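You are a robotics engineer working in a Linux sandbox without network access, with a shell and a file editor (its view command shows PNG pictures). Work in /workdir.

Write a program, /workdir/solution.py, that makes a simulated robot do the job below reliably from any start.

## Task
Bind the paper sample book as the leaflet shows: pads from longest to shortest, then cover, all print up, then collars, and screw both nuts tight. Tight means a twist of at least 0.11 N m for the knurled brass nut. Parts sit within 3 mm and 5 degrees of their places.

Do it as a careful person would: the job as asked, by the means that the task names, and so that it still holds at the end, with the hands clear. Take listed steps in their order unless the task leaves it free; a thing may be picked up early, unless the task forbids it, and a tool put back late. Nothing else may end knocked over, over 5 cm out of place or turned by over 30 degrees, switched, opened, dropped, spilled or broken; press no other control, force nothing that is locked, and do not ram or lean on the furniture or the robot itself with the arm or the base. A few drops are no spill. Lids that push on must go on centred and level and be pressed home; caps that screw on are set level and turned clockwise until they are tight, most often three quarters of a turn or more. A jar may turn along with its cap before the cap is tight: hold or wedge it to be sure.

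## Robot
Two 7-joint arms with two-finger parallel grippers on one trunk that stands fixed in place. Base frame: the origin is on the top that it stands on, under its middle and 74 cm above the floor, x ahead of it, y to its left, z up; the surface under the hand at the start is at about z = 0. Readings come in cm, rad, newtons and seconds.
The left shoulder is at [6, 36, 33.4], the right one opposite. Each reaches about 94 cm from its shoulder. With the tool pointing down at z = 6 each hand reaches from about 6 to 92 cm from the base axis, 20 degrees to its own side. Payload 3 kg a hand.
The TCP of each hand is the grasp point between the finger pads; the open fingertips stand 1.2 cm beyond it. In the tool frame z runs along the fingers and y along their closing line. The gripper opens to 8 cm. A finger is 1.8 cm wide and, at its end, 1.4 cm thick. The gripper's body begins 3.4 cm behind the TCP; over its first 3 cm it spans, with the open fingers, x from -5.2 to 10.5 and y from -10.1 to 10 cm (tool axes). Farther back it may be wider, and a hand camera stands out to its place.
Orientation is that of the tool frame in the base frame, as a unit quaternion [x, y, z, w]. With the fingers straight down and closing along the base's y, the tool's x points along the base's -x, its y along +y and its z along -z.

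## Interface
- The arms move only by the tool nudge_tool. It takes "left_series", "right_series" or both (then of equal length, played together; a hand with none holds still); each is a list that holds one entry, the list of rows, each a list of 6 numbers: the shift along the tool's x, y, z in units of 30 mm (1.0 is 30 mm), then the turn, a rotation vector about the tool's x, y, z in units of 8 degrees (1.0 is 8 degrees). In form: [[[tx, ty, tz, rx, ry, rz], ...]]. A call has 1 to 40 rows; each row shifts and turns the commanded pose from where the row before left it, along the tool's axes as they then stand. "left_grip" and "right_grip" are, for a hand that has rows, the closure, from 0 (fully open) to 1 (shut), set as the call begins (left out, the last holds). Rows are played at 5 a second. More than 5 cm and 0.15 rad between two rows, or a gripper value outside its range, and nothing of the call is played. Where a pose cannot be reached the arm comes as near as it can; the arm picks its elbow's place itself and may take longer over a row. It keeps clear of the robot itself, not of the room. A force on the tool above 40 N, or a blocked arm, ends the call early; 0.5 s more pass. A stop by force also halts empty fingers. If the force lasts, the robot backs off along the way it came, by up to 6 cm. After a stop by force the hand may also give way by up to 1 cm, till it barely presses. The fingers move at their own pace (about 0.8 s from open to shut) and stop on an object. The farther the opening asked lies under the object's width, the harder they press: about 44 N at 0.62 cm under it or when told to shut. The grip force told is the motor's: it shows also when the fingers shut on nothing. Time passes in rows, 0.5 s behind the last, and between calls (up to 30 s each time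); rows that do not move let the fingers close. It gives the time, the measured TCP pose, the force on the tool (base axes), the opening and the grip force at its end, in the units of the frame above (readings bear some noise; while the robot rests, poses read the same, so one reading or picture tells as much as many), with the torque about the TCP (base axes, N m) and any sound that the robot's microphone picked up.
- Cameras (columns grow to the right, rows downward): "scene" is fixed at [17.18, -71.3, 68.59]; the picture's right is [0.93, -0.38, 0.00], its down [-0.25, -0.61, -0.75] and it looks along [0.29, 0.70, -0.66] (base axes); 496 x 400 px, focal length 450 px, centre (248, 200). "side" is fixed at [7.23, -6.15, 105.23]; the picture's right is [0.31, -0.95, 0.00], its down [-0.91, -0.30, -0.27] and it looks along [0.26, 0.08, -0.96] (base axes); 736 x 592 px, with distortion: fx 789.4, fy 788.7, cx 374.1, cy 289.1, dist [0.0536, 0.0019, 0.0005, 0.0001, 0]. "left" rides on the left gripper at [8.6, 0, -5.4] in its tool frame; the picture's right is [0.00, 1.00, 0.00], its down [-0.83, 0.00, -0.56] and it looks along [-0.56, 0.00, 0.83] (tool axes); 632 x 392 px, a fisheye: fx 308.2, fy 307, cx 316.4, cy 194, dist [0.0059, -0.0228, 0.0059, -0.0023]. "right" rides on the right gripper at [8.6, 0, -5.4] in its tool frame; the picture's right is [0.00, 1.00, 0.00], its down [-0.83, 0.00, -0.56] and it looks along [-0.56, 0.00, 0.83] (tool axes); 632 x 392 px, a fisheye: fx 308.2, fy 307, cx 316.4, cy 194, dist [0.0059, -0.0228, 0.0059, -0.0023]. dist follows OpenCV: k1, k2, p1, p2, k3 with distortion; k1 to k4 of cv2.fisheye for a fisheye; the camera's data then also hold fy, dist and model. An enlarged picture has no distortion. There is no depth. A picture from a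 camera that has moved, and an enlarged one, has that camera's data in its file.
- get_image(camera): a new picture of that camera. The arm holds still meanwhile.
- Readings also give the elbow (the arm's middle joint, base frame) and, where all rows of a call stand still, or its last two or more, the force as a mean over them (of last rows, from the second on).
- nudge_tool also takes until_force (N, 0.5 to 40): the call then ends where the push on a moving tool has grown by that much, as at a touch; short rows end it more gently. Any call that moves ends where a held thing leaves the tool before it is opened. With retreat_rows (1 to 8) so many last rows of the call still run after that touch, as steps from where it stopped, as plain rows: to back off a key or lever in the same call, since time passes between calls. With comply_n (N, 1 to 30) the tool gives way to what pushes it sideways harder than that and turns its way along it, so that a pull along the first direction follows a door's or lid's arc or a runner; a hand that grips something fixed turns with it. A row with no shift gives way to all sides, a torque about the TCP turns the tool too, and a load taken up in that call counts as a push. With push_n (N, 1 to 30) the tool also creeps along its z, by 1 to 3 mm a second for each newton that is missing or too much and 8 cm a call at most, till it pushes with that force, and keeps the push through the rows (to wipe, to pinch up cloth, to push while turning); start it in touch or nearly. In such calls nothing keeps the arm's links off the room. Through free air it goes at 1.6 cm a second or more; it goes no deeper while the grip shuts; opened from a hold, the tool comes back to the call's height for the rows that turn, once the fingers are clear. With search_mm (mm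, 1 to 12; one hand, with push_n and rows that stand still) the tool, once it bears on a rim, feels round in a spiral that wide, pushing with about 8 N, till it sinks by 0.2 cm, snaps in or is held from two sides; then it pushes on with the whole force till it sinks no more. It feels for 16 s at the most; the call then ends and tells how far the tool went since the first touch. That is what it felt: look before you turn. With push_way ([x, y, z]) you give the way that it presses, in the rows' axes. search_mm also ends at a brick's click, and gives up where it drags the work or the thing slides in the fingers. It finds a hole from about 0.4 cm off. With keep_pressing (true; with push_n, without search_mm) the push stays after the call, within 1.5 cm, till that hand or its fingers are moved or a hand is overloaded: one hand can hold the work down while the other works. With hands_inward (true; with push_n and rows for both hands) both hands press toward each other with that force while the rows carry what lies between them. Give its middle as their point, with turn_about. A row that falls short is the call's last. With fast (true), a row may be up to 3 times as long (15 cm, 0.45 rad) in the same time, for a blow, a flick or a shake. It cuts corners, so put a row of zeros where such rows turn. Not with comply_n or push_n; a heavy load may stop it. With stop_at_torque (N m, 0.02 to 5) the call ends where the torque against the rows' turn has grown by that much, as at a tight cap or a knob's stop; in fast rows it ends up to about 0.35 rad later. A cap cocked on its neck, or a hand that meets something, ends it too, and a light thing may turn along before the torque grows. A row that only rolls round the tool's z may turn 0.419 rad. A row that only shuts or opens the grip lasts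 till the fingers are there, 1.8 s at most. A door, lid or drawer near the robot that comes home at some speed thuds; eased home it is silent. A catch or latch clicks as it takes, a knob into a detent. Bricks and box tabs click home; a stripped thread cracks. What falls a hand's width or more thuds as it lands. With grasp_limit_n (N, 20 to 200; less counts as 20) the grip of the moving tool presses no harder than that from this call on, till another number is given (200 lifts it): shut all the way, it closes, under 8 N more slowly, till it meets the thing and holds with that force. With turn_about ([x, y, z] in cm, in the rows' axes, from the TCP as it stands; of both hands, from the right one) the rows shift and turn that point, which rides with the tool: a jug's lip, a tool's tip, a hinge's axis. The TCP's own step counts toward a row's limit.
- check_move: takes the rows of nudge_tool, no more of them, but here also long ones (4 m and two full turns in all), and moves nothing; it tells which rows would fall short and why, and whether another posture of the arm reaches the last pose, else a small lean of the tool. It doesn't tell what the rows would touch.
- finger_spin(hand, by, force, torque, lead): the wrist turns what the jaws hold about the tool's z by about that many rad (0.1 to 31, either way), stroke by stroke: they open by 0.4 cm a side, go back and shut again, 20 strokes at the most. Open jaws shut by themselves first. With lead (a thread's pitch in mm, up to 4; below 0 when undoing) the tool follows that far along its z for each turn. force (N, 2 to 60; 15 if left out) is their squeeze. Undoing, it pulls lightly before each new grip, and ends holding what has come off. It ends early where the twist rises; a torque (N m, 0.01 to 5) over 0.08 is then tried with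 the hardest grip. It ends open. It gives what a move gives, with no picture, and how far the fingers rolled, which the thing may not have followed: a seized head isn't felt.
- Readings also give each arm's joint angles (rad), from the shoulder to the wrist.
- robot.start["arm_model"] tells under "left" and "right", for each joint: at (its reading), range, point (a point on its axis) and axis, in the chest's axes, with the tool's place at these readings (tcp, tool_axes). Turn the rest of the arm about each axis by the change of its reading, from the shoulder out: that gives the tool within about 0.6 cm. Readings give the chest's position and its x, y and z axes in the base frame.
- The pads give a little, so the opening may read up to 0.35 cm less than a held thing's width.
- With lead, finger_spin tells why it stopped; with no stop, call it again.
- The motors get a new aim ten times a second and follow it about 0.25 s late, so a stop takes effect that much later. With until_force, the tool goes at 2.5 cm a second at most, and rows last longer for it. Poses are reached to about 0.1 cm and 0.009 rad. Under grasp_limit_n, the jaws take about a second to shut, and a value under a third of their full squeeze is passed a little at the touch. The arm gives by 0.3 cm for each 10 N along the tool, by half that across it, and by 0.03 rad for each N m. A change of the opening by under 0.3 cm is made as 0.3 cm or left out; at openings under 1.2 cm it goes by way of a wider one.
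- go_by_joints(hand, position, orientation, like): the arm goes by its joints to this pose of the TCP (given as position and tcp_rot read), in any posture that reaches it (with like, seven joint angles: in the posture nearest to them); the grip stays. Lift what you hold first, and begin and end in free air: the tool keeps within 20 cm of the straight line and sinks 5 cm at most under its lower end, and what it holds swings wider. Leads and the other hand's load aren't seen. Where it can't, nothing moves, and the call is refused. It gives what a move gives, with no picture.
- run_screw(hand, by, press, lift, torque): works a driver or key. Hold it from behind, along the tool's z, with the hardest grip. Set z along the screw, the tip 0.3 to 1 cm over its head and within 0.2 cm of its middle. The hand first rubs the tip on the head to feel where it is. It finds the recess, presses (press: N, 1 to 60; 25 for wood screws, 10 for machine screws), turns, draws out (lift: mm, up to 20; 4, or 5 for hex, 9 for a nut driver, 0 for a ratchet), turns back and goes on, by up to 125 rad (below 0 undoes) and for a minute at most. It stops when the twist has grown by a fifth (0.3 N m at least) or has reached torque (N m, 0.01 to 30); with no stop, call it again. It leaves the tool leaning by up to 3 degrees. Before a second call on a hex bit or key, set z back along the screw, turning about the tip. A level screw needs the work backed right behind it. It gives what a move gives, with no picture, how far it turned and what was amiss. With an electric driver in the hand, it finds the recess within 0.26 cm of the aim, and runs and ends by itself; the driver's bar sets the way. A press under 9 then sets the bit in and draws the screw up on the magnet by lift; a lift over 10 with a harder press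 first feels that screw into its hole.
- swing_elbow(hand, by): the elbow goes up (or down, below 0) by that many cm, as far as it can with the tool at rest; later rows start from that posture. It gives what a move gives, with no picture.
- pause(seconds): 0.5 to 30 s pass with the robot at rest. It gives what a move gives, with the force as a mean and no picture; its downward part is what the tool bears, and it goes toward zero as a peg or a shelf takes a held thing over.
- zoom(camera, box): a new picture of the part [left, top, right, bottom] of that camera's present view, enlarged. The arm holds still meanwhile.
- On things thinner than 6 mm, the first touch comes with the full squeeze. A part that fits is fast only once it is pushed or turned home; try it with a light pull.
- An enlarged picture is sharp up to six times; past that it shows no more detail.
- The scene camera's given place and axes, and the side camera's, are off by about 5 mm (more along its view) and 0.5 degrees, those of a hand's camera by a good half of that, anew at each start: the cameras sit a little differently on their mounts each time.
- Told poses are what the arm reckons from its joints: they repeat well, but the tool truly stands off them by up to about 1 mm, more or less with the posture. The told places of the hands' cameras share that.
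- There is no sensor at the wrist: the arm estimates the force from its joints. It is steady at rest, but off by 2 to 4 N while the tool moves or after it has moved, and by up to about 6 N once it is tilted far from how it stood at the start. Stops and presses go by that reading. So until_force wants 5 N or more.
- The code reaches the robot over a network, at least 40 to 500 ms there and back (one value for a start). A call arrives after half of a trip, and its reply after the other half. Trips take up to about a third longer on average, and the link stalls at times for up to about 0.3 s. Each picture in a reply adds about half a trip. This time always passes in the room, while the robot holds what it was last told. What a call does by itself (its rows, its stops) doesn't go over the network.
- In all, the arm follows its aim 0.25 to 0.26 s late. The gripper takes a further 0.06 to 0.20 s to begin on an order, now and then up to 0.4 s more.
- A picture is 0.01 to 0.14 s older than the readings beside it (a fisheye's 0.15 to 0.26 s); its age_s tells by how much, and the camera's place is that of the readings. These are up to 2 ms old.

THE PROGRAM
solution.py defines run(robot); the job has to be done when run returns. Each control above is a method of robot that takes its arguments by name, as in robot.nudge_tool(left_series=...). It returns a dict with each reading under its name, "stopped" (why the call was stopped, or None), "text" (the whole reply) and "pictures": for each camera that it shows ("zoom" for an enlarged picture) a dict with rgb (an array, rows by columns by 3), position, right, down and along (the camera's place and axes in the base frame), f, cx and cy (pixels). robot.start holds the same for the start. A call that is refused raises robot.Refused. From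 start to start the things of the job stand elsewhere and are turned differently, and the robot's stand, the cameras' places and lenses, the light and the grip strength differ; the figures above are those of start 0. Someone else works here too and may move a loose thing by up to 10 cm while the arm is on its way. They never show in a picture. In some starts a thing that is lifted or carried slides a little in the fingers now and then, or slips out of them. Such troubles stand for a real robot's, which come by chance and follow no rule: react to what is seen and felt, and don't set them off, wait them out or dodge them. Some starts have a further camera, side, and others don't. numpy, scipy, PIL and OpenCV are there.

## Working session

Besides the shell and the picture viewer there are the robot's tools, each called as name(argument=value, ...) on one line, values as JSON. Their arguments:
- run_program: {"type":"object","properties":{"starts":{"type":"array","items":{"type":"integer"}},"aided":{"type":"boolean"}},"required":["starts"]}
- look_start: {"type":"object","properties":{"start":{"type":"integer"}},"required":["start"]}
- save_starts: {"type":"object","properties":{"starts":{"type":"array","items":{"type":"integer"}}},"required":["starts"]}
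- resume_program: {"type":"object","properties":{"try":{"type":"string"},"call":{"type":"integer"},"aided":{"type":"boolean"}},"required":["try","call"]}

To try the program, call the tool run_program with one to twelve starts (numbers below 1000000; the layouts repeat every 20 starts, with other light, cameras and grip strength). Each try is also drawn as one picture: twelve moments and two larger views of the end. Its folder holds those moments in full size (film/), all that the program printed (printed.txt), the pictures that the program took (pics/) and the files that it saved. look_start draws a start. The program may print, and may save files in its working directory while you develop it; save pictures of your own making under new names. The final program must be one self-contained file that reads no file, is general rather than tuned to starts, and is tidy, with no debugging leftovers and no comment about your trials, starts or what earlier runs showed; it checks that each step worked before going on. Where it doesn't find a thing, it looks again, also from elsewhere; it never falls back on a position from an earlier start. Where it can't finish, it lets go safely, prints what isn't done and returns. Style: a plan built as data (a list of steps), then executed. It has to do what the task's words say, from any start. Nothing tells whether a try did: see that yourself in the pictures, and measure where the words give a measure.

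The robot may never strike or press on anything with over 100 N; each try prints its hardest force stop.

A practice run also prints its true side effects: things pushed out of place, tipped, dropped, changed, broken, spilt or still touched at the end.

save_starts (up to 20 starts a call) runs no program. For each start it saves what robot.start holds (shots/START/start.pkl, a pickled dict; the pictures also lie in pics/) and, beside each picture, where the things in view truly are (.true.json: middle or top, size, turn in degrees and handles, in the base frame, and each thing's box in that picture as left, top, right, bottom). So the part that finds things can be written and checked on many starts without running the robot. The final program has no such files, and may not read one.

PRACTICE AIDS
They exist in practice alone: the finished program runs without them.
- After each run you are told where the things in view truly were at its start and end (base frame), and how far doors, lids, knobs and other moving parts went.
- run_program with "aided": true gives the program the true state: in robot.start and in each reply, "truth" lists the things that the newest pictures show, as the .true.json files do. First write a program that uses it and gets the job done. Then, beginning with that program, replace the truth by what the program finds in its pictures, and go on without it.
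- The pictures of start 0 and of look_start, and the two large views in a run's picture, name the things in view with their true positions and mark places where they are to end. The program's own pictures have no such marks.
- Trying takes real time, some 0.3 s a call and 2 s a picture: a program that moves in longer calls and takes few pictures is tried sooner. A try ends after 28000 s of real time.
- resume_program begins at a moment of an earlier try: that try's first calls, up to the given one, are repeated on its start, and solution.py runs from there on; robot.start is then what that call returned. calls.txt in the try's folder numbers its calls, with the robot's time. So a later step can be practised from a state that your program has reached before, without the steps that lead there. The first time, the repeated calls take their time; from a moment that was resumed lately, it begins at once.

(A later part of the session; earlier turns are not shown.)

```bash
cd /workdir && cp -r src src_bak061 && grep -n "tried_grasps\|def last_look\|def choose_grasp\|def stand_over\|hidden\|def pick_up" src/*.py
```

```text
src/c_things.py:53:        self.tried_grasps, self.mirages = [], []
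src/d_vision.py:49:        """Mark what lies within the outline of these points as hidden."""
src/f_bench.py:124:    def stand_over(self, hand, point, spot, yaw):
src/f_bench.py:126:        def hidden(tool):
src/f_bench.py:133:        for tool in sorted((Pose(point - R @ spot + rise * Z, R) for R, rise in turns), key=hidden):
src/f_bench.py:157:            support.pose = self.spot(support, hidden_by=self.sheets + self.supports, good=0.65)
src/f_bench.py:160:    def spot(self, thing, hidden_by=(), good=0.8):
src/f_bench.py:170:        view = self.overview.without(other.pose @ other.corners for other in (self.leaflet, *hidden_by)
src/g_job.py:71:    def choose_grasp(self, hand, thing, grasps, destinations):
src/g_job.py:82:            cost = grasp.cost + hand.strain(tool) + sum(sameness(tool, tried) for tried in thing.tried_grasps)
src/g_job.py:90:    def pick_up(self, hand, thing, grasps, destinations):
src/g_job.py:101:            thing.tried_grasps.append(tool)
src/g_job.py:138:    def last_look(self, hand, thing):
```

```bash
cd /workdir && cat src/f_bench.py
```

```text
# ------------------------------------------------------------------------------------- bench

SURVEY_POSE = Pose((24, 0, 30), pointing_down(0))
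PARKING = {"left": Pose((45, 48, 45), pointing_down(0)), "right": Pose((45, -48, 45), pointing_down(0))}
TABLE_MIDDLE, TABLE_SIZE = np.array([36, 0, 1.5]), (54, 104)
AISLE_X = 36
APPROACH = 3.5


class Bench:
    """What is where on the table, how to get about among it, and how to find it."""

    def __init__(self, robot):
        link = Link(robot)
        self.left = Hand(link, "left", shoulder=(6, 36), middle_yaw=-80)
        self.right = Hand(link, "right", shoulder=(6, -36), middle_yaw=95)
        self.back_board = Thing("back board", Slab(20, SHEET_WIDTH, 0.4), BLACK, MAT_TOP + 0.2)
        self.sheets = [sheet(name, length, 0.6, colour) for name, length, colour in PADS]
        self.sheets.append(sheet("cover", 8.4, 0.3, BLACK))
        self.collars = [Thing("collar", COLLAR, STEEL, COLLAR.half[2]) for _ in POST_OFFSETS]
        self.nuts = [Thing("nut", NUT, BRASS, NUT.half[2]) for _ in POST_OFFSETS]
        self.mat = Thing("mat", Slab(27, 15, MAT_TOP), GREEN, MAT_TOP / 2)
        self.pad_boards = [Thing("pad board", PAD_BOARD, WOOD, BOARD_TOP / 2) for _ in range(2)]
        self.cover_board = Thing("cover board", COVER_BOARD, WOOD, BOARD_TOP / 2)
        self.leaflet = Thing("leaflet", Slab(42, 29.7, 0.05), WHITE, 0)
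        self.supports = [self.mat, *self.pad_boards, self.cover_board]
        self.layers = [self.back_board, *self.sheets]
        self.things = [*self.supports, self.leaflet, *self.layers, *self.collars, *self.nuts]
        self.book = self.overview = None
        self.back_board.bound = True
        top = -POST_LENGTH - 2 * self.back_board.half[2]
        for layer in self.layers:
            layer.seat = Pose(top * Z - layer.mouth)
            top += 2 * layer.half[2]
        for y, collar, nut in zip(POST_OFFSETS, self.collars, self.nuts):
            collar.seat, nut.seat = Pose((0, y, top) - collar.mouth), Pose((0, y, -NUT_SLIP_ON) - nut.mouth)

    def set_book(self, pose):
        self.book = pose
        for thing in self.things:
            if thing.bound:
                thing.pose = pose @ thing.seat

    def ground_under(self, thing, pose):
        return surface_heights(self.blocks(thing), pose @ (0.3 * thing.grid)).max()

    def let_fall(self, thing):
        """A thing that was last known in the air is expected on what lies under that place."""
        if thing.pose:
            resting = self.ground_under(thing, thing.pose) + thing.depth(thing.pose.R)
            if thing.pose.p[2] > resting + 1.5:
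                thing.pose = thing.pose.at_height(resting + 0.3)

    def at_posts(self, thing, pose):
        return np.linalg.norm((pose @ thing.mouth - self.book.p)[:2]) < 4

    # Getting about

    def blocks(self, *ignored):
        ignored += (self.left.load, self.right.load)
        blocks = [block for thing in self.things if thing.pose and thing not in ignored for block in thing.blocks()]
        posts = POST_OFFSETS if self.book else ()
        return blocks + [Block(self.book @ Pose(y * Y), np.array([0.25, 0.25, 0]), 0.25) for y in posts]

    def has_room(self, tool, opening, thing=None, padding=0.3):
        """Whether the hand fits in at this pose, its fingers on either side of the thing."""
        blocks = self.blocks(thing)
        return (distances(blocks, tool @ np.vstack(finger_parts(opening)), padding).min() > 0.07
                and distances(blocks, tool @ HAND_BODY, 0.3).min() > 0.05)

    @staticmethod
    def in_aisle(pose, height):
        return Pose((AISLE_X, pose.p[1], height), pose.R)

    def can_reach(self, hand, tool):
        """Whether the hand can come down to this pose, with a centimetre to spare toward the other arm's base."""
        further = tool.shifted(unit(np.append(hand.shoulder * (1, -1) - tool.p[:2], 0)))
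        return hand.reaches(self.in_aisle(tool, max(tool.p[2], 10)), further.shifted(APPROACH * Z), further, tool)

    def routes(self, start, goal):
        """Ways from one pose to another, short and low ones first."""
        routes = [[goal]]
        for height in (6, 8, 10, 12, 15, 20, 32):
            if height >= min(start.p[2], goal.p[2]):
                up, down = (pose.at_height(max(height, pose.p[2])) for pose in (start, goal))
                out, back = self.in_aisle(start, height), self.in_aisle(goal, height)
                routes += [[*via, goal] for via in ([up, down], [out, down], [up, back], [out, back],
                                                    [up, out, back, down])]
        return sorted(routes, key=lambda route: max(pose.p[2] for pose in route) + sum(
            np.linalg.norm(b.p - a.p) for a, b in zip([start, *route], route)))

    def travel(self, hand, goal, opening=None):
        """Take the hand, with its load, to the goal by a way that is clear."""
        points = [HAND_BODY, *finger_parts(hand.opening), *finger_parts(opening or hand.opening)]
        points = np.vstack(points + ([hand.hold @ hand.load.grid] if hand.load else []))
        blocks = self.blocks()

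        def clearance(poses):
            return distances(blocks, np.array([pose @ points for pose in poses]), 0.3).min()

        needed = min(1.0, clearance([hand.aim, goal]) - 0.1)
        clear = (route for route in self.routes(hand.aim, goal) if clearance(hand.path(route, 1.5)) >= needed)
        for route in itertools.islice(clear, 10):
            if hand.reaches(*route):
                with_pauses = [pose for corner in route for pose in (corner, corner)]
                hand.move(*with_pauses, step=2.5 if hand.load else 4.0, opening=opening)
                return
        raise Setback(f"the {hand.side} hand has no clear way")

    def return_to(self, hand, station):
        """Go to a pose high over the table; by the joints, if the wrist is too wound up for a straight way."""
        try:
            self.travel(hand, station)
        except Setback:
            hand.rise(32, 27, 22, 17)
            if hand.aim.p[2] < 16:
                raise
        hand.keep_posture(station)

    def park(self, hand):
        if np.linalg.norm(hand.aim.p - PARKING[hand.side].p) > 2:
            self.return_to(hand, PARKING[hand.side])

    def stand_over(self, hand, point, spot, yaw):
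        """Bring the hand to where the point lies at this spot of the tool's frame, if possible not behind the book."""
        def hidden(tool):
            sight = point + np.linspace(1.2, 8, 15)[:, None] * unit(tool @ hand.mount.p - point)
            return distances(stack, sight - 0.5 * Z, padding=0.5).min() < 0

        stack = [block for layer in self.layers if layer.bound for block in layer.blocks()]
        turns = [(pointing_down(yaw + swing, pitch), rise) for pitch in (0, 25, -15) for rise in (0, 4)
                 for swing in (0, -20, 20, -60, -100, -140, -180)]
        for tool in sorted((Pose(point - R @ spot + rise * Z, R) for R, rise in turns), key=hidden):
            if self.has_room(tool.shifted(-Z), FULL_OPENING, padding=1) and hand.reaches(self.in_aisle(tool, 15), tool):
                self.travel(hand, tool)
                return
        raise Setback(f"the {hand.side} hand cannot get a view")

    # Finding the large things

    def survey(self):
        """Look over the whole table from above, and bring the places of the large things up to date."""
        self.park(self.right)
        self.return_to(self.left, SURVEY_POSE)
        self.left.open(1.5)
        self.overview = self.left.look()
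        self.find_leaflet()
        for thing in self.sheets:
            if not thing.bound:
                self.let_fall(thing)
                thing.pose = self.spot(thing)
        if self.cover_board.pose is None:
            cover = self.sheets[-1].pose.at_height(self.cover_board.height)
            self.cover_board.pose = max((pose @ Pose(-COVER_SLOT * X) for pose in (cover, end_for_end(cover))),
                                        key=lambda pose: self.overview.colour_contrast(self.cover_board, pose))
        for support in self.supports:
            support.pose = self.spot(support, hidden_by=self.sheets + self.supports, good=0.65)
        self.find_book()

    def spot(self, thing, hidden_by=(), good=0.8):
        """The pose of a flat thing in the overview: where it last was or, failing that, anywhere."""
        def merit(match):
            rivals = PALETTE if thing in self.layers else ()
            return match.score + 0.6 * view.colour_contrast(thing, match.pose, rivals) - thing.doubt(match.pose)

        def fits_around(pose):
            nudges = (0 * X, X, -X, Y, -Y) if thing in self.supports else (0 * X, X, -X)
            return [fit([view], thing.shape, pose @ Pose(nudge), LYING_FLAT, 0.6) for nudge in nudges]

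        view = self.overview.without(other.pose @ other.corners for other in (self.leaflet, *hidden_by)
                                     if other.pose and other is not thing)
        matches = fits_around(thing.pose) if thing.pose else []
        if max(map(merit, matches), default=0) < good:
            chart = view.from_above(TABLE_MIDDLE, TABLE_SIZE, 4.5)
            turns = [level((*view.camera.p[:2], thing.height), yaw) for yaw in range(0, 180, 3)]
            for start in search(chart, Slab(*2 * thing.half), turns, thing.colour, count=4, apart=2.5):
                matches += fits_around(start.pose)
        best = max(matches, key=merit)
        if merit(best) < 0.45 and thing.pose:
            return thing.pose
        if merit(best) < 0.3:
            raise Setback(f"the {thing.name} is not to be seen")
        if thing.pose and abs(wrap(best.pose.yaw - thing.pose.yaw)) > 90:
            return end_for_end(best.pose)
        return best.pose

    def find_leaflet(self):
        """The leaflet leans back from the far side of the table; its foot gives it away."""
        if self.leaflet.pose is None:
            foot, slope = Slab(42, 3, 0.05), turn(X, LEAFLET_SLOPE)
            far_side = TABLE_MIDDLE + TABLE_SIZE[0] / 3 * X
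            turns = [Pose(far_side, turn(Z, yaw) @ slope).at_height(1.5 * slope[2, 1]) for yaw in range(-110, -69, 2)]
            chart = self.overview.from_above(TABLE_MIDDLE, TABLE_SIZE, 4.5)
            feet = search(chart, foot, turns, WHITE, count=24, apart=1.5)
            starts = [match.pose @ Pose((self.leaflet.half[1] - 1.5) * Y) for match in feet]
        else:
            starts = [self.leaflet.pose]
        self.leaflet.pose = best_of(fit([self.overview], self.leaflet.shape, start, LYING_FLAT, 1.0)
                                    for start in starts).pose

    def find_book(self):
        """A book that shows nowhere else is taken to be covered; the posts are measured anew before each use."""
        match = self.match_posts(self.left, self.book, play=0.8) if self.book else None
        if match is None or match.score < 0.55:
            top = [layer for layer in self.layers if layer.bound][-1]
            outline = self.spot(top)
            guesses = [(pose @ top.seat.inverse).at_height(TIP_HEIGHT) for pose in (outline, end_for_end(outline))]
            match = best_of(self.match_posts(self.left, guess, play=2.0) for guess in guesses)
        if self.book is None and match.score < 0.4:
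            raise Setback("the posts are not to be seen")
        if self.book is None or match.score > 0.55 and np.linalg.norm(match.pose.p - self.book.p) > 0.35:
            self.set_book(match.pose)

    def posts_in_sight(self):
        """What shows of the posts' upper ends just now."""
        return Group(*[(NUT, nut.seat.p) if nut.bound else (post_tip(0.9 if collar.bound else THREAD_LENGTH), y * Y)
                       for y, collar, nut in zip(POST_OFFSETS, self.collars, self.nuts)])

    def match_posts(self, hand, guess, play, depth=0.0):
        """Find the posts within `play` cm of the guess and within `depth` cm along the line of sight."""
        shape = self.posts_in_sight()
        view = hand.look(guess @ box_corners(shape.half + play / 2))
        if hand.load:
            view.cover(hand.pose @ hand.hold @ hand.load.corners)
        ray = unit(guess.p - view.camera.p)
        poses = [guess] + [level(guess.p + d * ray, guess.yaw + swing)
                           for d in np.arange(-depth, depth + 0.1, 0.25) for swing in (0, -3, 3, -7, 7)]
        return identify([view], shape, poses, (0.5, 0.5, depth + FIXED, FIXED, FIXED, 3), play, good=0.75)

    def locate_posts(self, hand):
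        match = self.match_posts(hand, self.book, play=1.5, depth=0 if self.nuts[0].bound else 0.25)
        if match.score < 0.5 or abs(match.pose.p[2] - TIP_HEIGHT) > 0.4:
            raise Setback("the posts are not where they were")
        self.set_book(match.pose)

    def calibrate(self, hand):
        """Seen from all round, the posts show how the hand's camera is shifted on its mount."""
        facing = self.book.yaw - (180 if hand is self.left else 0)
        rows, offsets, yaws = [], [], []
        for swing in (100, 35, -35, -100):
            self.stand_over(hand, self.book.p, (2, 0, 4), facing + swing)
            match = self.match_posts(hand, self.book, play=2.0, depth=1.0)
            if match.score < 0.55:
                raise Setback("the posts are not where they were")
            rows.append(np.hstack([(hand.pose @ hand.mount).R, -np.eye(3)[:, :2]]))
            offsets.append(TIP_HEIGHT * Z - match.pose.p)
            yaws.append(match.pose.yaw)
        rows, offsets = np.vstack(rows), np.concatenate(offsets)
        solution = np.linalg.lstsq(rows, offsets, rcond=None)[0]
        if np.abs(rows @ solution - offsets).max() > 0.15:
            raise Setback("the views of the posts disagree")
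        hand.mount, hand.calibrated = hand.mount @ Pose(solution[:3]), True
        self.set_book(level((*solution[3:], TIP_HEIGHT), yaws[1]))

    # Finding the loose parts

    def refine(self, thing, views, poses, play):
        """Fit a loose part in any attitude; if it may as well be lying flat on what is under it, take it so."""
        free = identify(views, thing.shape, poses, LOOSE, play, good=0.75)
        flat = fit(views, thing.shape, level(free.pose.p, free.pose.yaw), LEVEL, 0.25)
        if flat.score < free.score - 0.06:
            return free
        under = surface_heights(self.blocks(thing), flat.pose @ (thing.grid * (0.3 if thing.is_round else 0.8)))
        rise, sight = under.max() + thing.half[2] - flat.pose.p[2], flat.pose.p - views[0].camera.p
        if abs(rise) > max(0.4, 0.02 * np.linalg.norm(sight)):
            return flat
        return Match(flat.pose.shifted(rise * (Z if abs(rise) < 0.25 else sight / sight[2])), flat.score)

    def shows_sheet(self, view, thing, pose, least):
        """Whether this very sheet shows at the pose; its length and its colour tell it from the others."""
        scores = {other: fit([view], other.shape, pose @ Pose((thing.half[0] - other.half[0]) * X), LOOSE, 0.25).score
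                  for other in self.sheets if not other.bound}
        face = pose @ (0.8 * thing.grid)
        likeliest_sheet = max(scores, key=lambda other: scores[other] + 0.3 * view.colour_share(other.colour, face))
        return likeliest_sheet is thing and scores[thing] > least and holes_shown(view, thing, pose) > 0.42

    def find_sheet(self, thing):
        """Enlarge the sheet in the overview; unless it plainly lies ready, look closely from either side."""
        guess = thing.pose
        views = [self.left.look(guess @ box_corners(thing.half + 1.2 * (X + Y)))]
        for spot, swing in ((None, 0), ((4, 0, 15), 0), ((1, 0, 14), -180)):
            if spot:
                self.stand_over(self.left, guess.p, spot, (guess.yaw + 45) % 180 - 135 + swing)
                views = [self.left.look(), views[0]]
            pose, score = match_sheet(views, thing, guess, self.overview.camera.p)
            thing.face_down = not shows_print(views[0], thing, pose)
            plain = pose.tilt < 3 and not thing.face_down and not self.at_posts(thing, pose)
            if (spot or plain) and self.shows_sheet(views[0], thing, pose, least=0.5 if spot else 0.65):
                thing.pose = self.refine(thing, views, [pose], play=0.5).pose
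                return
            if score > 0.45:
                guess = pose
        thing.mirages.append(guess.p)
        raise Setback(f"the {thing.name} is not to be seen")

    def refit_boards(self, views, near):
        """Take the exact places of the boards near a point from close views."""
        for board in (*self.pad_boards, self.cover_board):
            if (np.abs(board.pose.inverse @ near)[:2] < board.half[:2] + 4).all():
                board.pose = fit(views, board.shape, board.pose, (0.2, 0.2, FIXED, FIXED, FIXED, 0.5), 0.5).pose

    def lying_at(self, part, views, view, pose):
        """Fits of a collar or nut that one of the views shows at this pose, at each height where it might rest."""
        blocks = self.blocks(self.leaflet, *self.collars, *self.nuts)
        ray = (pose.p - view.camera.p) / (pose.p - view.camera.p)[2]
        for ground in {0.0, *(round(block.pose.p[2] + block.half[2], 1) for block in blocks)}:
            there = pose.shifted(ray * (ground + part.depth(pose.R) - pose.p[2]))
            if np.abs(surface_heights(blocks, there.p + 1.5 * part.grid) - ground).min() < 0.1:
                yield fit(views, part.shape, there, ROUGHLY, 0.25)

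    def sightings(self, kinds, middle):
        """Look at a stretch of the table from above and aslant; lists what might be a collar or nut there."""
        printed = [thing.pose @ thing.corners for thing in (self.leaflet, *self.sheets) if not thing.bound]
        tiles, pictures = (middle - 4.5 * Y, middle + 4.5 * Y), []
        for spot in ((1, 0, 16), (-5, 0, 9)):
            self.stand_over(self.left, middle, spot, 0)
            pictures.append([self.left.look(tile + box_corners((8.5, 5.5, 0))).without(printed) for tile in tiles])
        for tile, views in zip(tiles, zip(*pictures)):
            for view, kind in itertools.product(views, kinds):
                patch = view.from_above(tile, (20, 12), 18)
                for rough in search(patch, kind.shape, attitudes(kind.shape, tile), kind.colour, count=4, apart=1.3):
                    for start in attitudes_shown(view, kind, rough.pose.p, span=3.4)[:2]:
                        for pose, score in self.lying_at(kind, views, view, start.pose):
                            yield kind.shape, Match(pose, score + 0.25 * start.score - kind.doubt(pose))

    def places_taken(self, parts):
        return [other.pose.p for other in self.collars + self.nuts if other.pose and other not in parts]

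    def sweep_for(self, parts, near, stretches=None):
        """Search for collars and nuts, stretch by stretch and nearest first, until each has a convincing place."""
        kinds = {part.shape: part for part in parts}.values()
        middle = self.cover_board.pose.at_height(0.7).p
        middles = [middle + (x, y, 0) for x in (0, -17) for y in (-9, 9, -27, 27)]
        middles += [self.book @ offset for offset in ((-5, 0, -2), (-5, 4.5, -6.5), (-5, -4.5, -6.5))]
        sightings, found = [], {}
        for middle in sorted(middles, key=lambda middle: np.linalg.norm(middle - near))[:stretches]:
            sightings += self.sightings(kinds, middle)
            found = share_out(parts, sightings, self.places_taken(parts))
            if len(found) == len(parts) and min(match.score for match in found.values()) > 0.75:
                break
        for part in parts:
            part.pose = found[part].pose if part in found else None

    def examine(self, part):
        """Take two close views of the place where a collar or nut is thought to be."""
        near, views, surroundings = part.pose.p, [], []
        for spot in ((-2, -2, 7), (1, 4, 6)):
            self.stand_over(self.left, near, spot, 0)
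            views.append(self.left.look(near + box_corners((1.5, 1.5, 1))))
            surroundings.append(self.left.look())
        self.refit_boards(surroundings, near)
        matches = [identify(views, part.shape, [part.pose], LOOSE, play=0.8, good=0.75)]
        for view in views if matches[0].score < 0.75 else ():
            for start in attitudes_shown(view, part, near, span=5, thorough=True)[:6]:
                matches += self.lying_at(part, views, view, start.pose)
        found = share_out([part], [(part.shape, match) for match in matches], self.places_taken([part]))
        return self.refine(part, views, [found[part].pose], play=0.3) if found else Match(part.pose, 0.0)

    def confirm_place(self, part):
        """Bring a collar's or nut's place up to date, or forget it; whether it lay where it was expected."""
        try:
            match = self.examine(part)
        except Setback:
            part.forget_place()
            raise
        if match.score <= 0.58:
            part.forget_place()
            return False
        expected, part.pose = part.pose, match.pose
        return np.linalg.norm(part.pose.p - expected.p) < 0.8

    def find_small_part(self, part):
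        """Make sure of a collar's or nut's place; where it is not there, search for it and try again."""
        self.let_fall(part)
        near = (part.pose or self.cover_board.pose).p
        for _ in range(5):
            if part.pose is None:
                self.sweep_for([part], near)
            if part.pose and self.confirm_place(part):
                return
        raise Setback(f"a {part.name} is not to be found")

    def neighbours(self, part):
        """The other loose collars and nuts that are thought to lie close to this one."""
        return [other for other in self.collars + self.nuts if other is not part and other.pose and not other.bound
                and np.linalg.norm(other.pose.p - part.pose.p) < 5]


def leanings(thing, pose, eye):
    """Ways in which a sheet at this pose might lie higher or propped up and look much the same to the eye."""
    ray = (pose.p - eye) / (pose.p - eye)[2]
    along = unit(pose.R[:, 0] - pose.R[2, 0] * ray)
    slants = [(slope, 0) for slope in (0, -7, 7, -15, 15, -24, 24, -35, 35, -48, 48, -62, 62)]
    slants += itertools.product((0, -15, 15), (-22, 22, -42, 42, -62, 62))
    turns = [turn(Z, heading(along + np.tan(np.radians(slope)) * ray)) @ turn(Y, -slope) @ turn(X, roll)
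             for slope, roll in slants]
    return [Pose(pose.p + (z - pose.p[2]) * ray, R) for z in np.arange(0.8, 7, 1.2) for R in turns
            if z > thing.depth(R) - 0.7]


def match_sheet(views, thing, guess, eye):
    """See how a sheet lies, and at which of its ends the holes are. The guess is how it looked to the eye."""
    def fits_from(poses, reach):
        return [fit(views, thing.shape, pose, LOOSE, reach) for pose in poses if shows_face(pose)]

    def shows_face(pose):
        return angle_between(pose.R[:, 2], views[0].camera.p - pose.p) < 72

    best = fit(views, thing.shape, guess, LOOSE, 0.25)
    if best.score < 0.75:
        best = best_of([best, *fits_from(poses_by_colour(views, thing, guess)[:4], 0.4)])
    if best.score < 0.6:
        guesses = [guess, *filter(shows_face, leanings(thing, guess, eye))]
        rough = identify(views, thing.shape, guesses, LOOSE, play=2.5, good=0.75, colour=thing.colour)
        nudges = [Pose(R=turn(Z, yaw) @ turn(X, roll)) for yaw in (-3.5, 0, 3.5) for roll in (-10, 0, 10)]
        best = best_of([best, rough, *fits_from([rough.pose @ nudge for nudge in nudges], 0.55)])
    matches = [best]
    for _ in range(2):
        matches.append(fit(views, thing.shape, end_for_end(matches[-1].pose), LOOSE, 0.25))
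    return max(matches, key=lambda match: match.score + 0.5 * holes_shown(views[0], thing, match.pose))


def attitudes(shape, point, thorough=False):
    """Ways in which a collar or nut may lie at this point."""
    tilts = (25, 47, 68, 90) if thorough else (47, 90) if shape is COLLAR else (90,)
    turns = [np.eye(3)] + ([turn(Y, 180)] if shape is NUT else [])
    turns += [turn(Z, yaw) @ turn(Y, tilt) for tilt in tilts
              for yaw in range(0, 180 if shape is COLLAR and tilt == 90 else 360, 20)]
    return [Pose(point, R) for R in turns]


def attitudes_shown(view, part, point, span, thorough=False):
    """Those ways, each slid to where it suits the view around the point; the best first."""
    patch = view.from_above(point, (span, span), 24)
    return likeliest(patch, part.shape, attitudes(part.shape, point, thorough), part.colour)


def share_out(parts, sightings, taken):
    """Give each part the best sighting of its shape that is not at a place already taken."""
    found, taken = {}, list(taken)
    for shape, match in sorted(sightings, key=lambda sighting: -sighting[1].score):
        wanting = [part for part in parts if part.shape is shape and part not in found]
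        if wanting and match.score > 0.45 and all(np.linalg.norm(match.pose.p - p) > 1.4 for p in taken):
            found[wanting[0]] = match
            taken.append(match.pose.p)
    return found
```

```bash
cd /workdir && ls runs/061_start243/pics | tail -40; tail -60 runs/061_start243/log.txt | cut -c1-220
```

```text
832_zoom.json
832_zoom.png
837_zoom.json
837_zoom.png
838_left.json
838_left.png
842_zoom.json
842_zoom.png
843_left.json
843_left.png
848_zoom.json
848_zoom.png
855_left.json
855_left.png
856_zoom.json
856_zoom.png
860_zoom.json
860_zoom.png
861_left.json
861_left.png
865_zoom.json
865_zoom.png
866_left.json
866_left.png
871_zoom.json
871_zoom.png
878_left.json
878_left.png
879_zoom.json
879_zoom.png
883_zoom.json
883_zoom.png
884_left.json
884_left.png
889_zoom.json
889_zoom.png
890_left.json
890_left.png
895_zoom.json
895_zoom.png
  grasp 0.6s left nut ('cost 0.00', '[0.00 0.00 0.96]', 'pitch 0', '[0.00 0.00 -1.00]', np.float64(2.8))
  #772 l travel<pick_up<fetch t1065.1 r1419 [35.99 3.80 5.49] y0 p0 o2.81/0 F[2 1 2] M[-0.20 -0.03 0.04]    [0.83 0.30 -0.00 2.58 0.02 0.26 0.81]
  fit184 last_look<pick_up<fetch s0.40 [35.93 3.68 1.02] y0.0 T0.0 0.1s 
!! SETBACK the nut is no longer where it was
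  #775 l rise<clear_hand<clear_hands t1068.7 r1422 [35.99 3.83 14.00] y0 p0 o2.81/0 F[1 0 -0] M[-0.31 0.10 -0.21]    
  #777 l travel<return_to<survey t1071.0 r1423 [23.95 0.06 29.95] y0 p0 o2.81/0 F[3 0 2] M[-0.09 0.32 0.08]    [0.98 -0.41 0.12 2.58 0.06 0.96 1.06]
  #778 l go_by_joints<keep_posture<return_to t1072.9 r1424 [24.02 -0.05 30.02] y-0 p0 o2.81/0 F[2 2 3] M[-0.32 0.31 0.12]    [0.39 -0.52 0.69 2.56 0.37 1.03 0.81]
  #779 l open<survey<fetch t1074.2 r1425 [24.02 -0.04 30.01] y-0 p0 o1.50/0 F[2 2 3] M[-0.32 0.31 0.13]    
  fit185 match_posts<find_book<survey s0.78 [29.66 11.30 7.47] y89.0 T0.0 0.1s 
  survey186 6.1s m[29.4 2.1]90 p[36.4 -26.3]-0 p[36.4 30.7]-0 c[43.9 2.1]90 l[60.0 2.0]-90 book [29.63 11.08 7.47] 89.4
  #784 l travel<stand_over<examine t1080.9 r1432 [38.82 3.38 8.01] y-140 p-0 o1.50/0 F[1 1 2] M[-0.43 0.07 0.17]    [0.32 0.29 0.41 2.51 -0.31 0.38 -1.44]
  #789 l travel<stand_over<examine t1087.6 r1437 [38.31 0.29 7.07] y20 p-0 o1.50/0 F[3 2 1] M[-0.21 0.42 0.13]    [0.93 0.33 -0.08 2.45 0.07 0.36 1.13]
  boards [('[36.42 -26.28]', np.float64(-0.1)), ('[36.43 30.68]', np.float64(-0.1)), ('[43.87 2.11]', np.float64(89.8))]
  fit187 examine<confirm_place<find_small_part s0.80 [36.00 3.70 1.01] y0.0 T0.7 0.1s 
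  share [('nut', 0.8, '[36.0 3.7 1.0]')]
  fit188 refine<examine<confirm_place s0.80 [36.00 3.70 1.01] y0.0 T0.7 0.0s 
  refined nut 0.79 [35.99 3.70 1.02] y0.0 T0.0
  grasp 0.5s left nut ('cost 0.00', '[0.00 0.00 0.96]', 'pitch 0', '[0.00 0.00 -1.00]', np.float64(2.8))
  #795 l travel<pick_up<fetch t1090.6 r1441 [35.98 3.70 5.48] y0 p-0 o2.81/0 F[2 0 1] M[-0.20 0.11 0.00]    [0.83 0.30 -0.01 2.58 0.02 0.25 0.81]
  fit189 last_look<pick_up<fetch s0.34 [35.97 3.69 1.02] y0.0 T0.0 0.1s 
!! SETBACK the nut is no longer where it was
  #798 l rise<clear_hand<clear_hands t1094.2 r1444 [35.97 3.76 13.97] y0 p-0 o2.81/0 F[1 2 -1] M[-0.52 0.17 -0.05]    
  #800 l travel<return_to<survey t1096.5 r1445 [23.99 0.10 30.03] y0 p-0 o2.81/0 F[2 1 1] M[-0.18 0.36 -0.08]    [0.99 -0.41 0.11 2.59 0.05 0.96 1.06]
  #801 l go_by_joints<keep_posture<return_to t1098.4 r1446 [23.97 -0.02 29.96] y0 p-0 o2.81/0 F[-0 -0 2] M[-0.22 0.02 0.08]    [0.40 -0.52 0.68 2.57 0.38 1.02 0.81]
  #802 l open<survey<fetch t1099.5 r1447 [23.97 -0.02 29.96] y-0 p-0 o1.50/0 F[-0 -0 2] M[-0.21 0.03 0.08]    
  fit190 match_posts<find_book<survey s0.78 [29.70 11.26 7.47] y88.9 T0.0 0.1s 
  survey191 6.1s m[29.5 2.1]90 p[36.4 -26.4]-0 p[36.5 30.6]-0 c[44.0 2.0]90 l[60.1 2.0]-90 book [29.63 11.08 7.47] 89.4
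  #807 l travel<stand_over<examine t1106.5 r1453 [38.82 3.54 8.05] y-140 p0 o1.50/0 F[2 -0 3] M[-0.26 0.22 0.16]    [0.32 0.29 0.41 2.51 -0.31 0.39 -1.44]
  #812 l travel<stand_over<examine t1113.1 r1459 [38.32 0.44 7.03] y20 p0 o1.50/0 F[2 3 2] M[-0.44 0.34 0.06]    [0.91 0.33 -0.07 2.45 0.07 0.37 1.13]
  boards [('[36.41 -26.37]', np.float64(-0.1)), ('[36.50 30.63]', np.float64(-0.0)), ('[43.95 2.05]', np.float64(89.7))]
  fit192 examine<confirm_place<find_small_part s0.91 [35.97 3.71 1.02] y0.0 T0.1 0.1s 
  share [('nut', 0.91, '[36.0 3.7 1.0]')]
  fit193 refine<examine<confirm_place s0.91 [35.97 3.71 1.02] y0.0 T0.1 0.0s 
  refined nut 0.92 [35.97 3.71 1.02] y0.0 T0.0
  grasp 0.5s left nut ('cost 0.00', '[0.00 0.00 0.96]', 'pitch 0', '[0.00 0.00 -1.00]', np.float64(2.8))
  #818 l travel<pick_up<fetch t1116.2 r1463 [35.96 3.79 5.58] y-0 p0 o2.81/0 F[4 1 2] M[-0.12 0.17 0.19]    [0.83 0.30 -0.00 2.58 0.01 0.27 0.81]
  fit194 last_look<pick_up<fetch s0.38 [35.98 3.69 1.02] y-0.0 T0.0 0.1s 
!! SETBACK the nut is no longer where it was
  #821 l rise<clear_hand<clear_hands t1119.7 r1466 [36.04 3.83 14.04] y-0 p0 o2.81/0 F[1 0 1] M[-0.23 0.05 0.01]    
  #823 l travel<return_to<survey t1122.1 r1467 [24.03 0.06 30.05] y-0 p0 o2.81/0 F[2 2 2] M[-0.35 0.18 -0.07]    [0.98 -0.41 0.12 2.58 0.06 0.97 1.06]
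  #824 l go_by_joints<keep_posture<return_to t1124.0 r1468 [24.02 -0.01 29.95] y0 p-0 o2.81/0 F[1 1 4] M[-0.27 0.30 0.34]    [0.40 -0.52 0.68 2.57 0.37 1.02 0.81]
  #825 l open<survey<fetch t1125.1 r1469 [24.02 -0.01 29.96] y0 p-0 o1.50/0 F[1 1 4] M[-0.28 0.28 0.34]    
  fit195 match_posts<find_book<survey s0.77 [29.70 11.27 7.47] y89.0 T0.0 0.1s 
  survey196 5.7s m[29.5 2.1]90 p[36.5 -26.3]-0 p[36.5 30.7]-0 c[43.9 2.1]90 l[60.1 2.0]-90 book [29.63 11.08 7.47] 89.4
  #830 l travel<stand_over<examine t1131.9 r1475 [38.71 3.47 7.97] y-140 p-0 o1.50/0 F[3 1 2] M[-0.49 0.25 0.09]    [0.33 0.29 0.40 2.51 -0.30 0.38 -1.44]
  #835 l travel<stand_over<examine t1138.6 r1480 [38.15 0.30 7.02] y20 p0 o1.50/0 F[2 3 0] M[-0.63 0.39 -0.03]    [0.93 0.33 -0.07 2.45 0.09 0.37 1.12]
  boards [('[36.48 -26.33]', np.float64(-0.1)), ('[36.52 30.65]', np.float64(-0.0)), ('[43.94 2.08]', np.float64(89.9))]
  fit197 examine<confirm_place<find_small_part s0.88 [35.97 3.69 1.03] y0.0 T0.5 0.1s 
  share [('nut', 0.88, '[36.0 3.7 1.0]')]
  fit198 refine<examine<confirm_place s0.88 [35.97 3.69 1.03] y0.0 T0.5 0.0s 
  refined nut 0.89 [35.96 3.70 1.02] y0.0 T0.0
  grasp 0.7s left nut ('cost 0.00', '[0.00 0.00 0.96]', 'pitch 0', '[0.00 0.00 -1.00]', np.float64(2.8))
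  #841 l travel<pick_up<fetch t1141.6 r1484 [35.81 3.73 5.53] y0 p0 o2.81/0 F[3 2 3] M[-0.21 0.27 0.25]    [0.84 0.30 -0.01 2.58 0.03 0.26 0.80]
  fit199 last_look<pick_up<fetch s0.33 [35.98 3.70 1.02] y-0.0 T0.0 0.1s 
!! SETBACK the nut is no longer where it was
== STEP 22 take the hands away calls 842 clock 1142 real 1485
  #844 l rise<clear_hand<clear_hands t1145.2 r1486 [35.88 3.73 14.02] y0 p0 o2.81/0 F[3 0 -1] M[-0.33 0.36 -0.07]    
  #846 l travel<return_to<park t1149.1 r1489 [45.05 48.00 44.98] y0 p0 o2.81/0 F[1 0 1] M[-0.19 0.15 0.16]    [0.43 -0.59 -0.57 2.23 -0.30 1.43 -0.01]
  #847 l go_by_joints<keep_posture<return_to t1150.6 r1490 [44.99 48.02 44.98] y-0 p0 o2.81/0 F[0 0 2] M[-0.39 0.00 0.16]    [0.08 -0.51 -0.30 2.25 -0.15 1.38 -0.16]
== END real 1490 rss 200 MB
```

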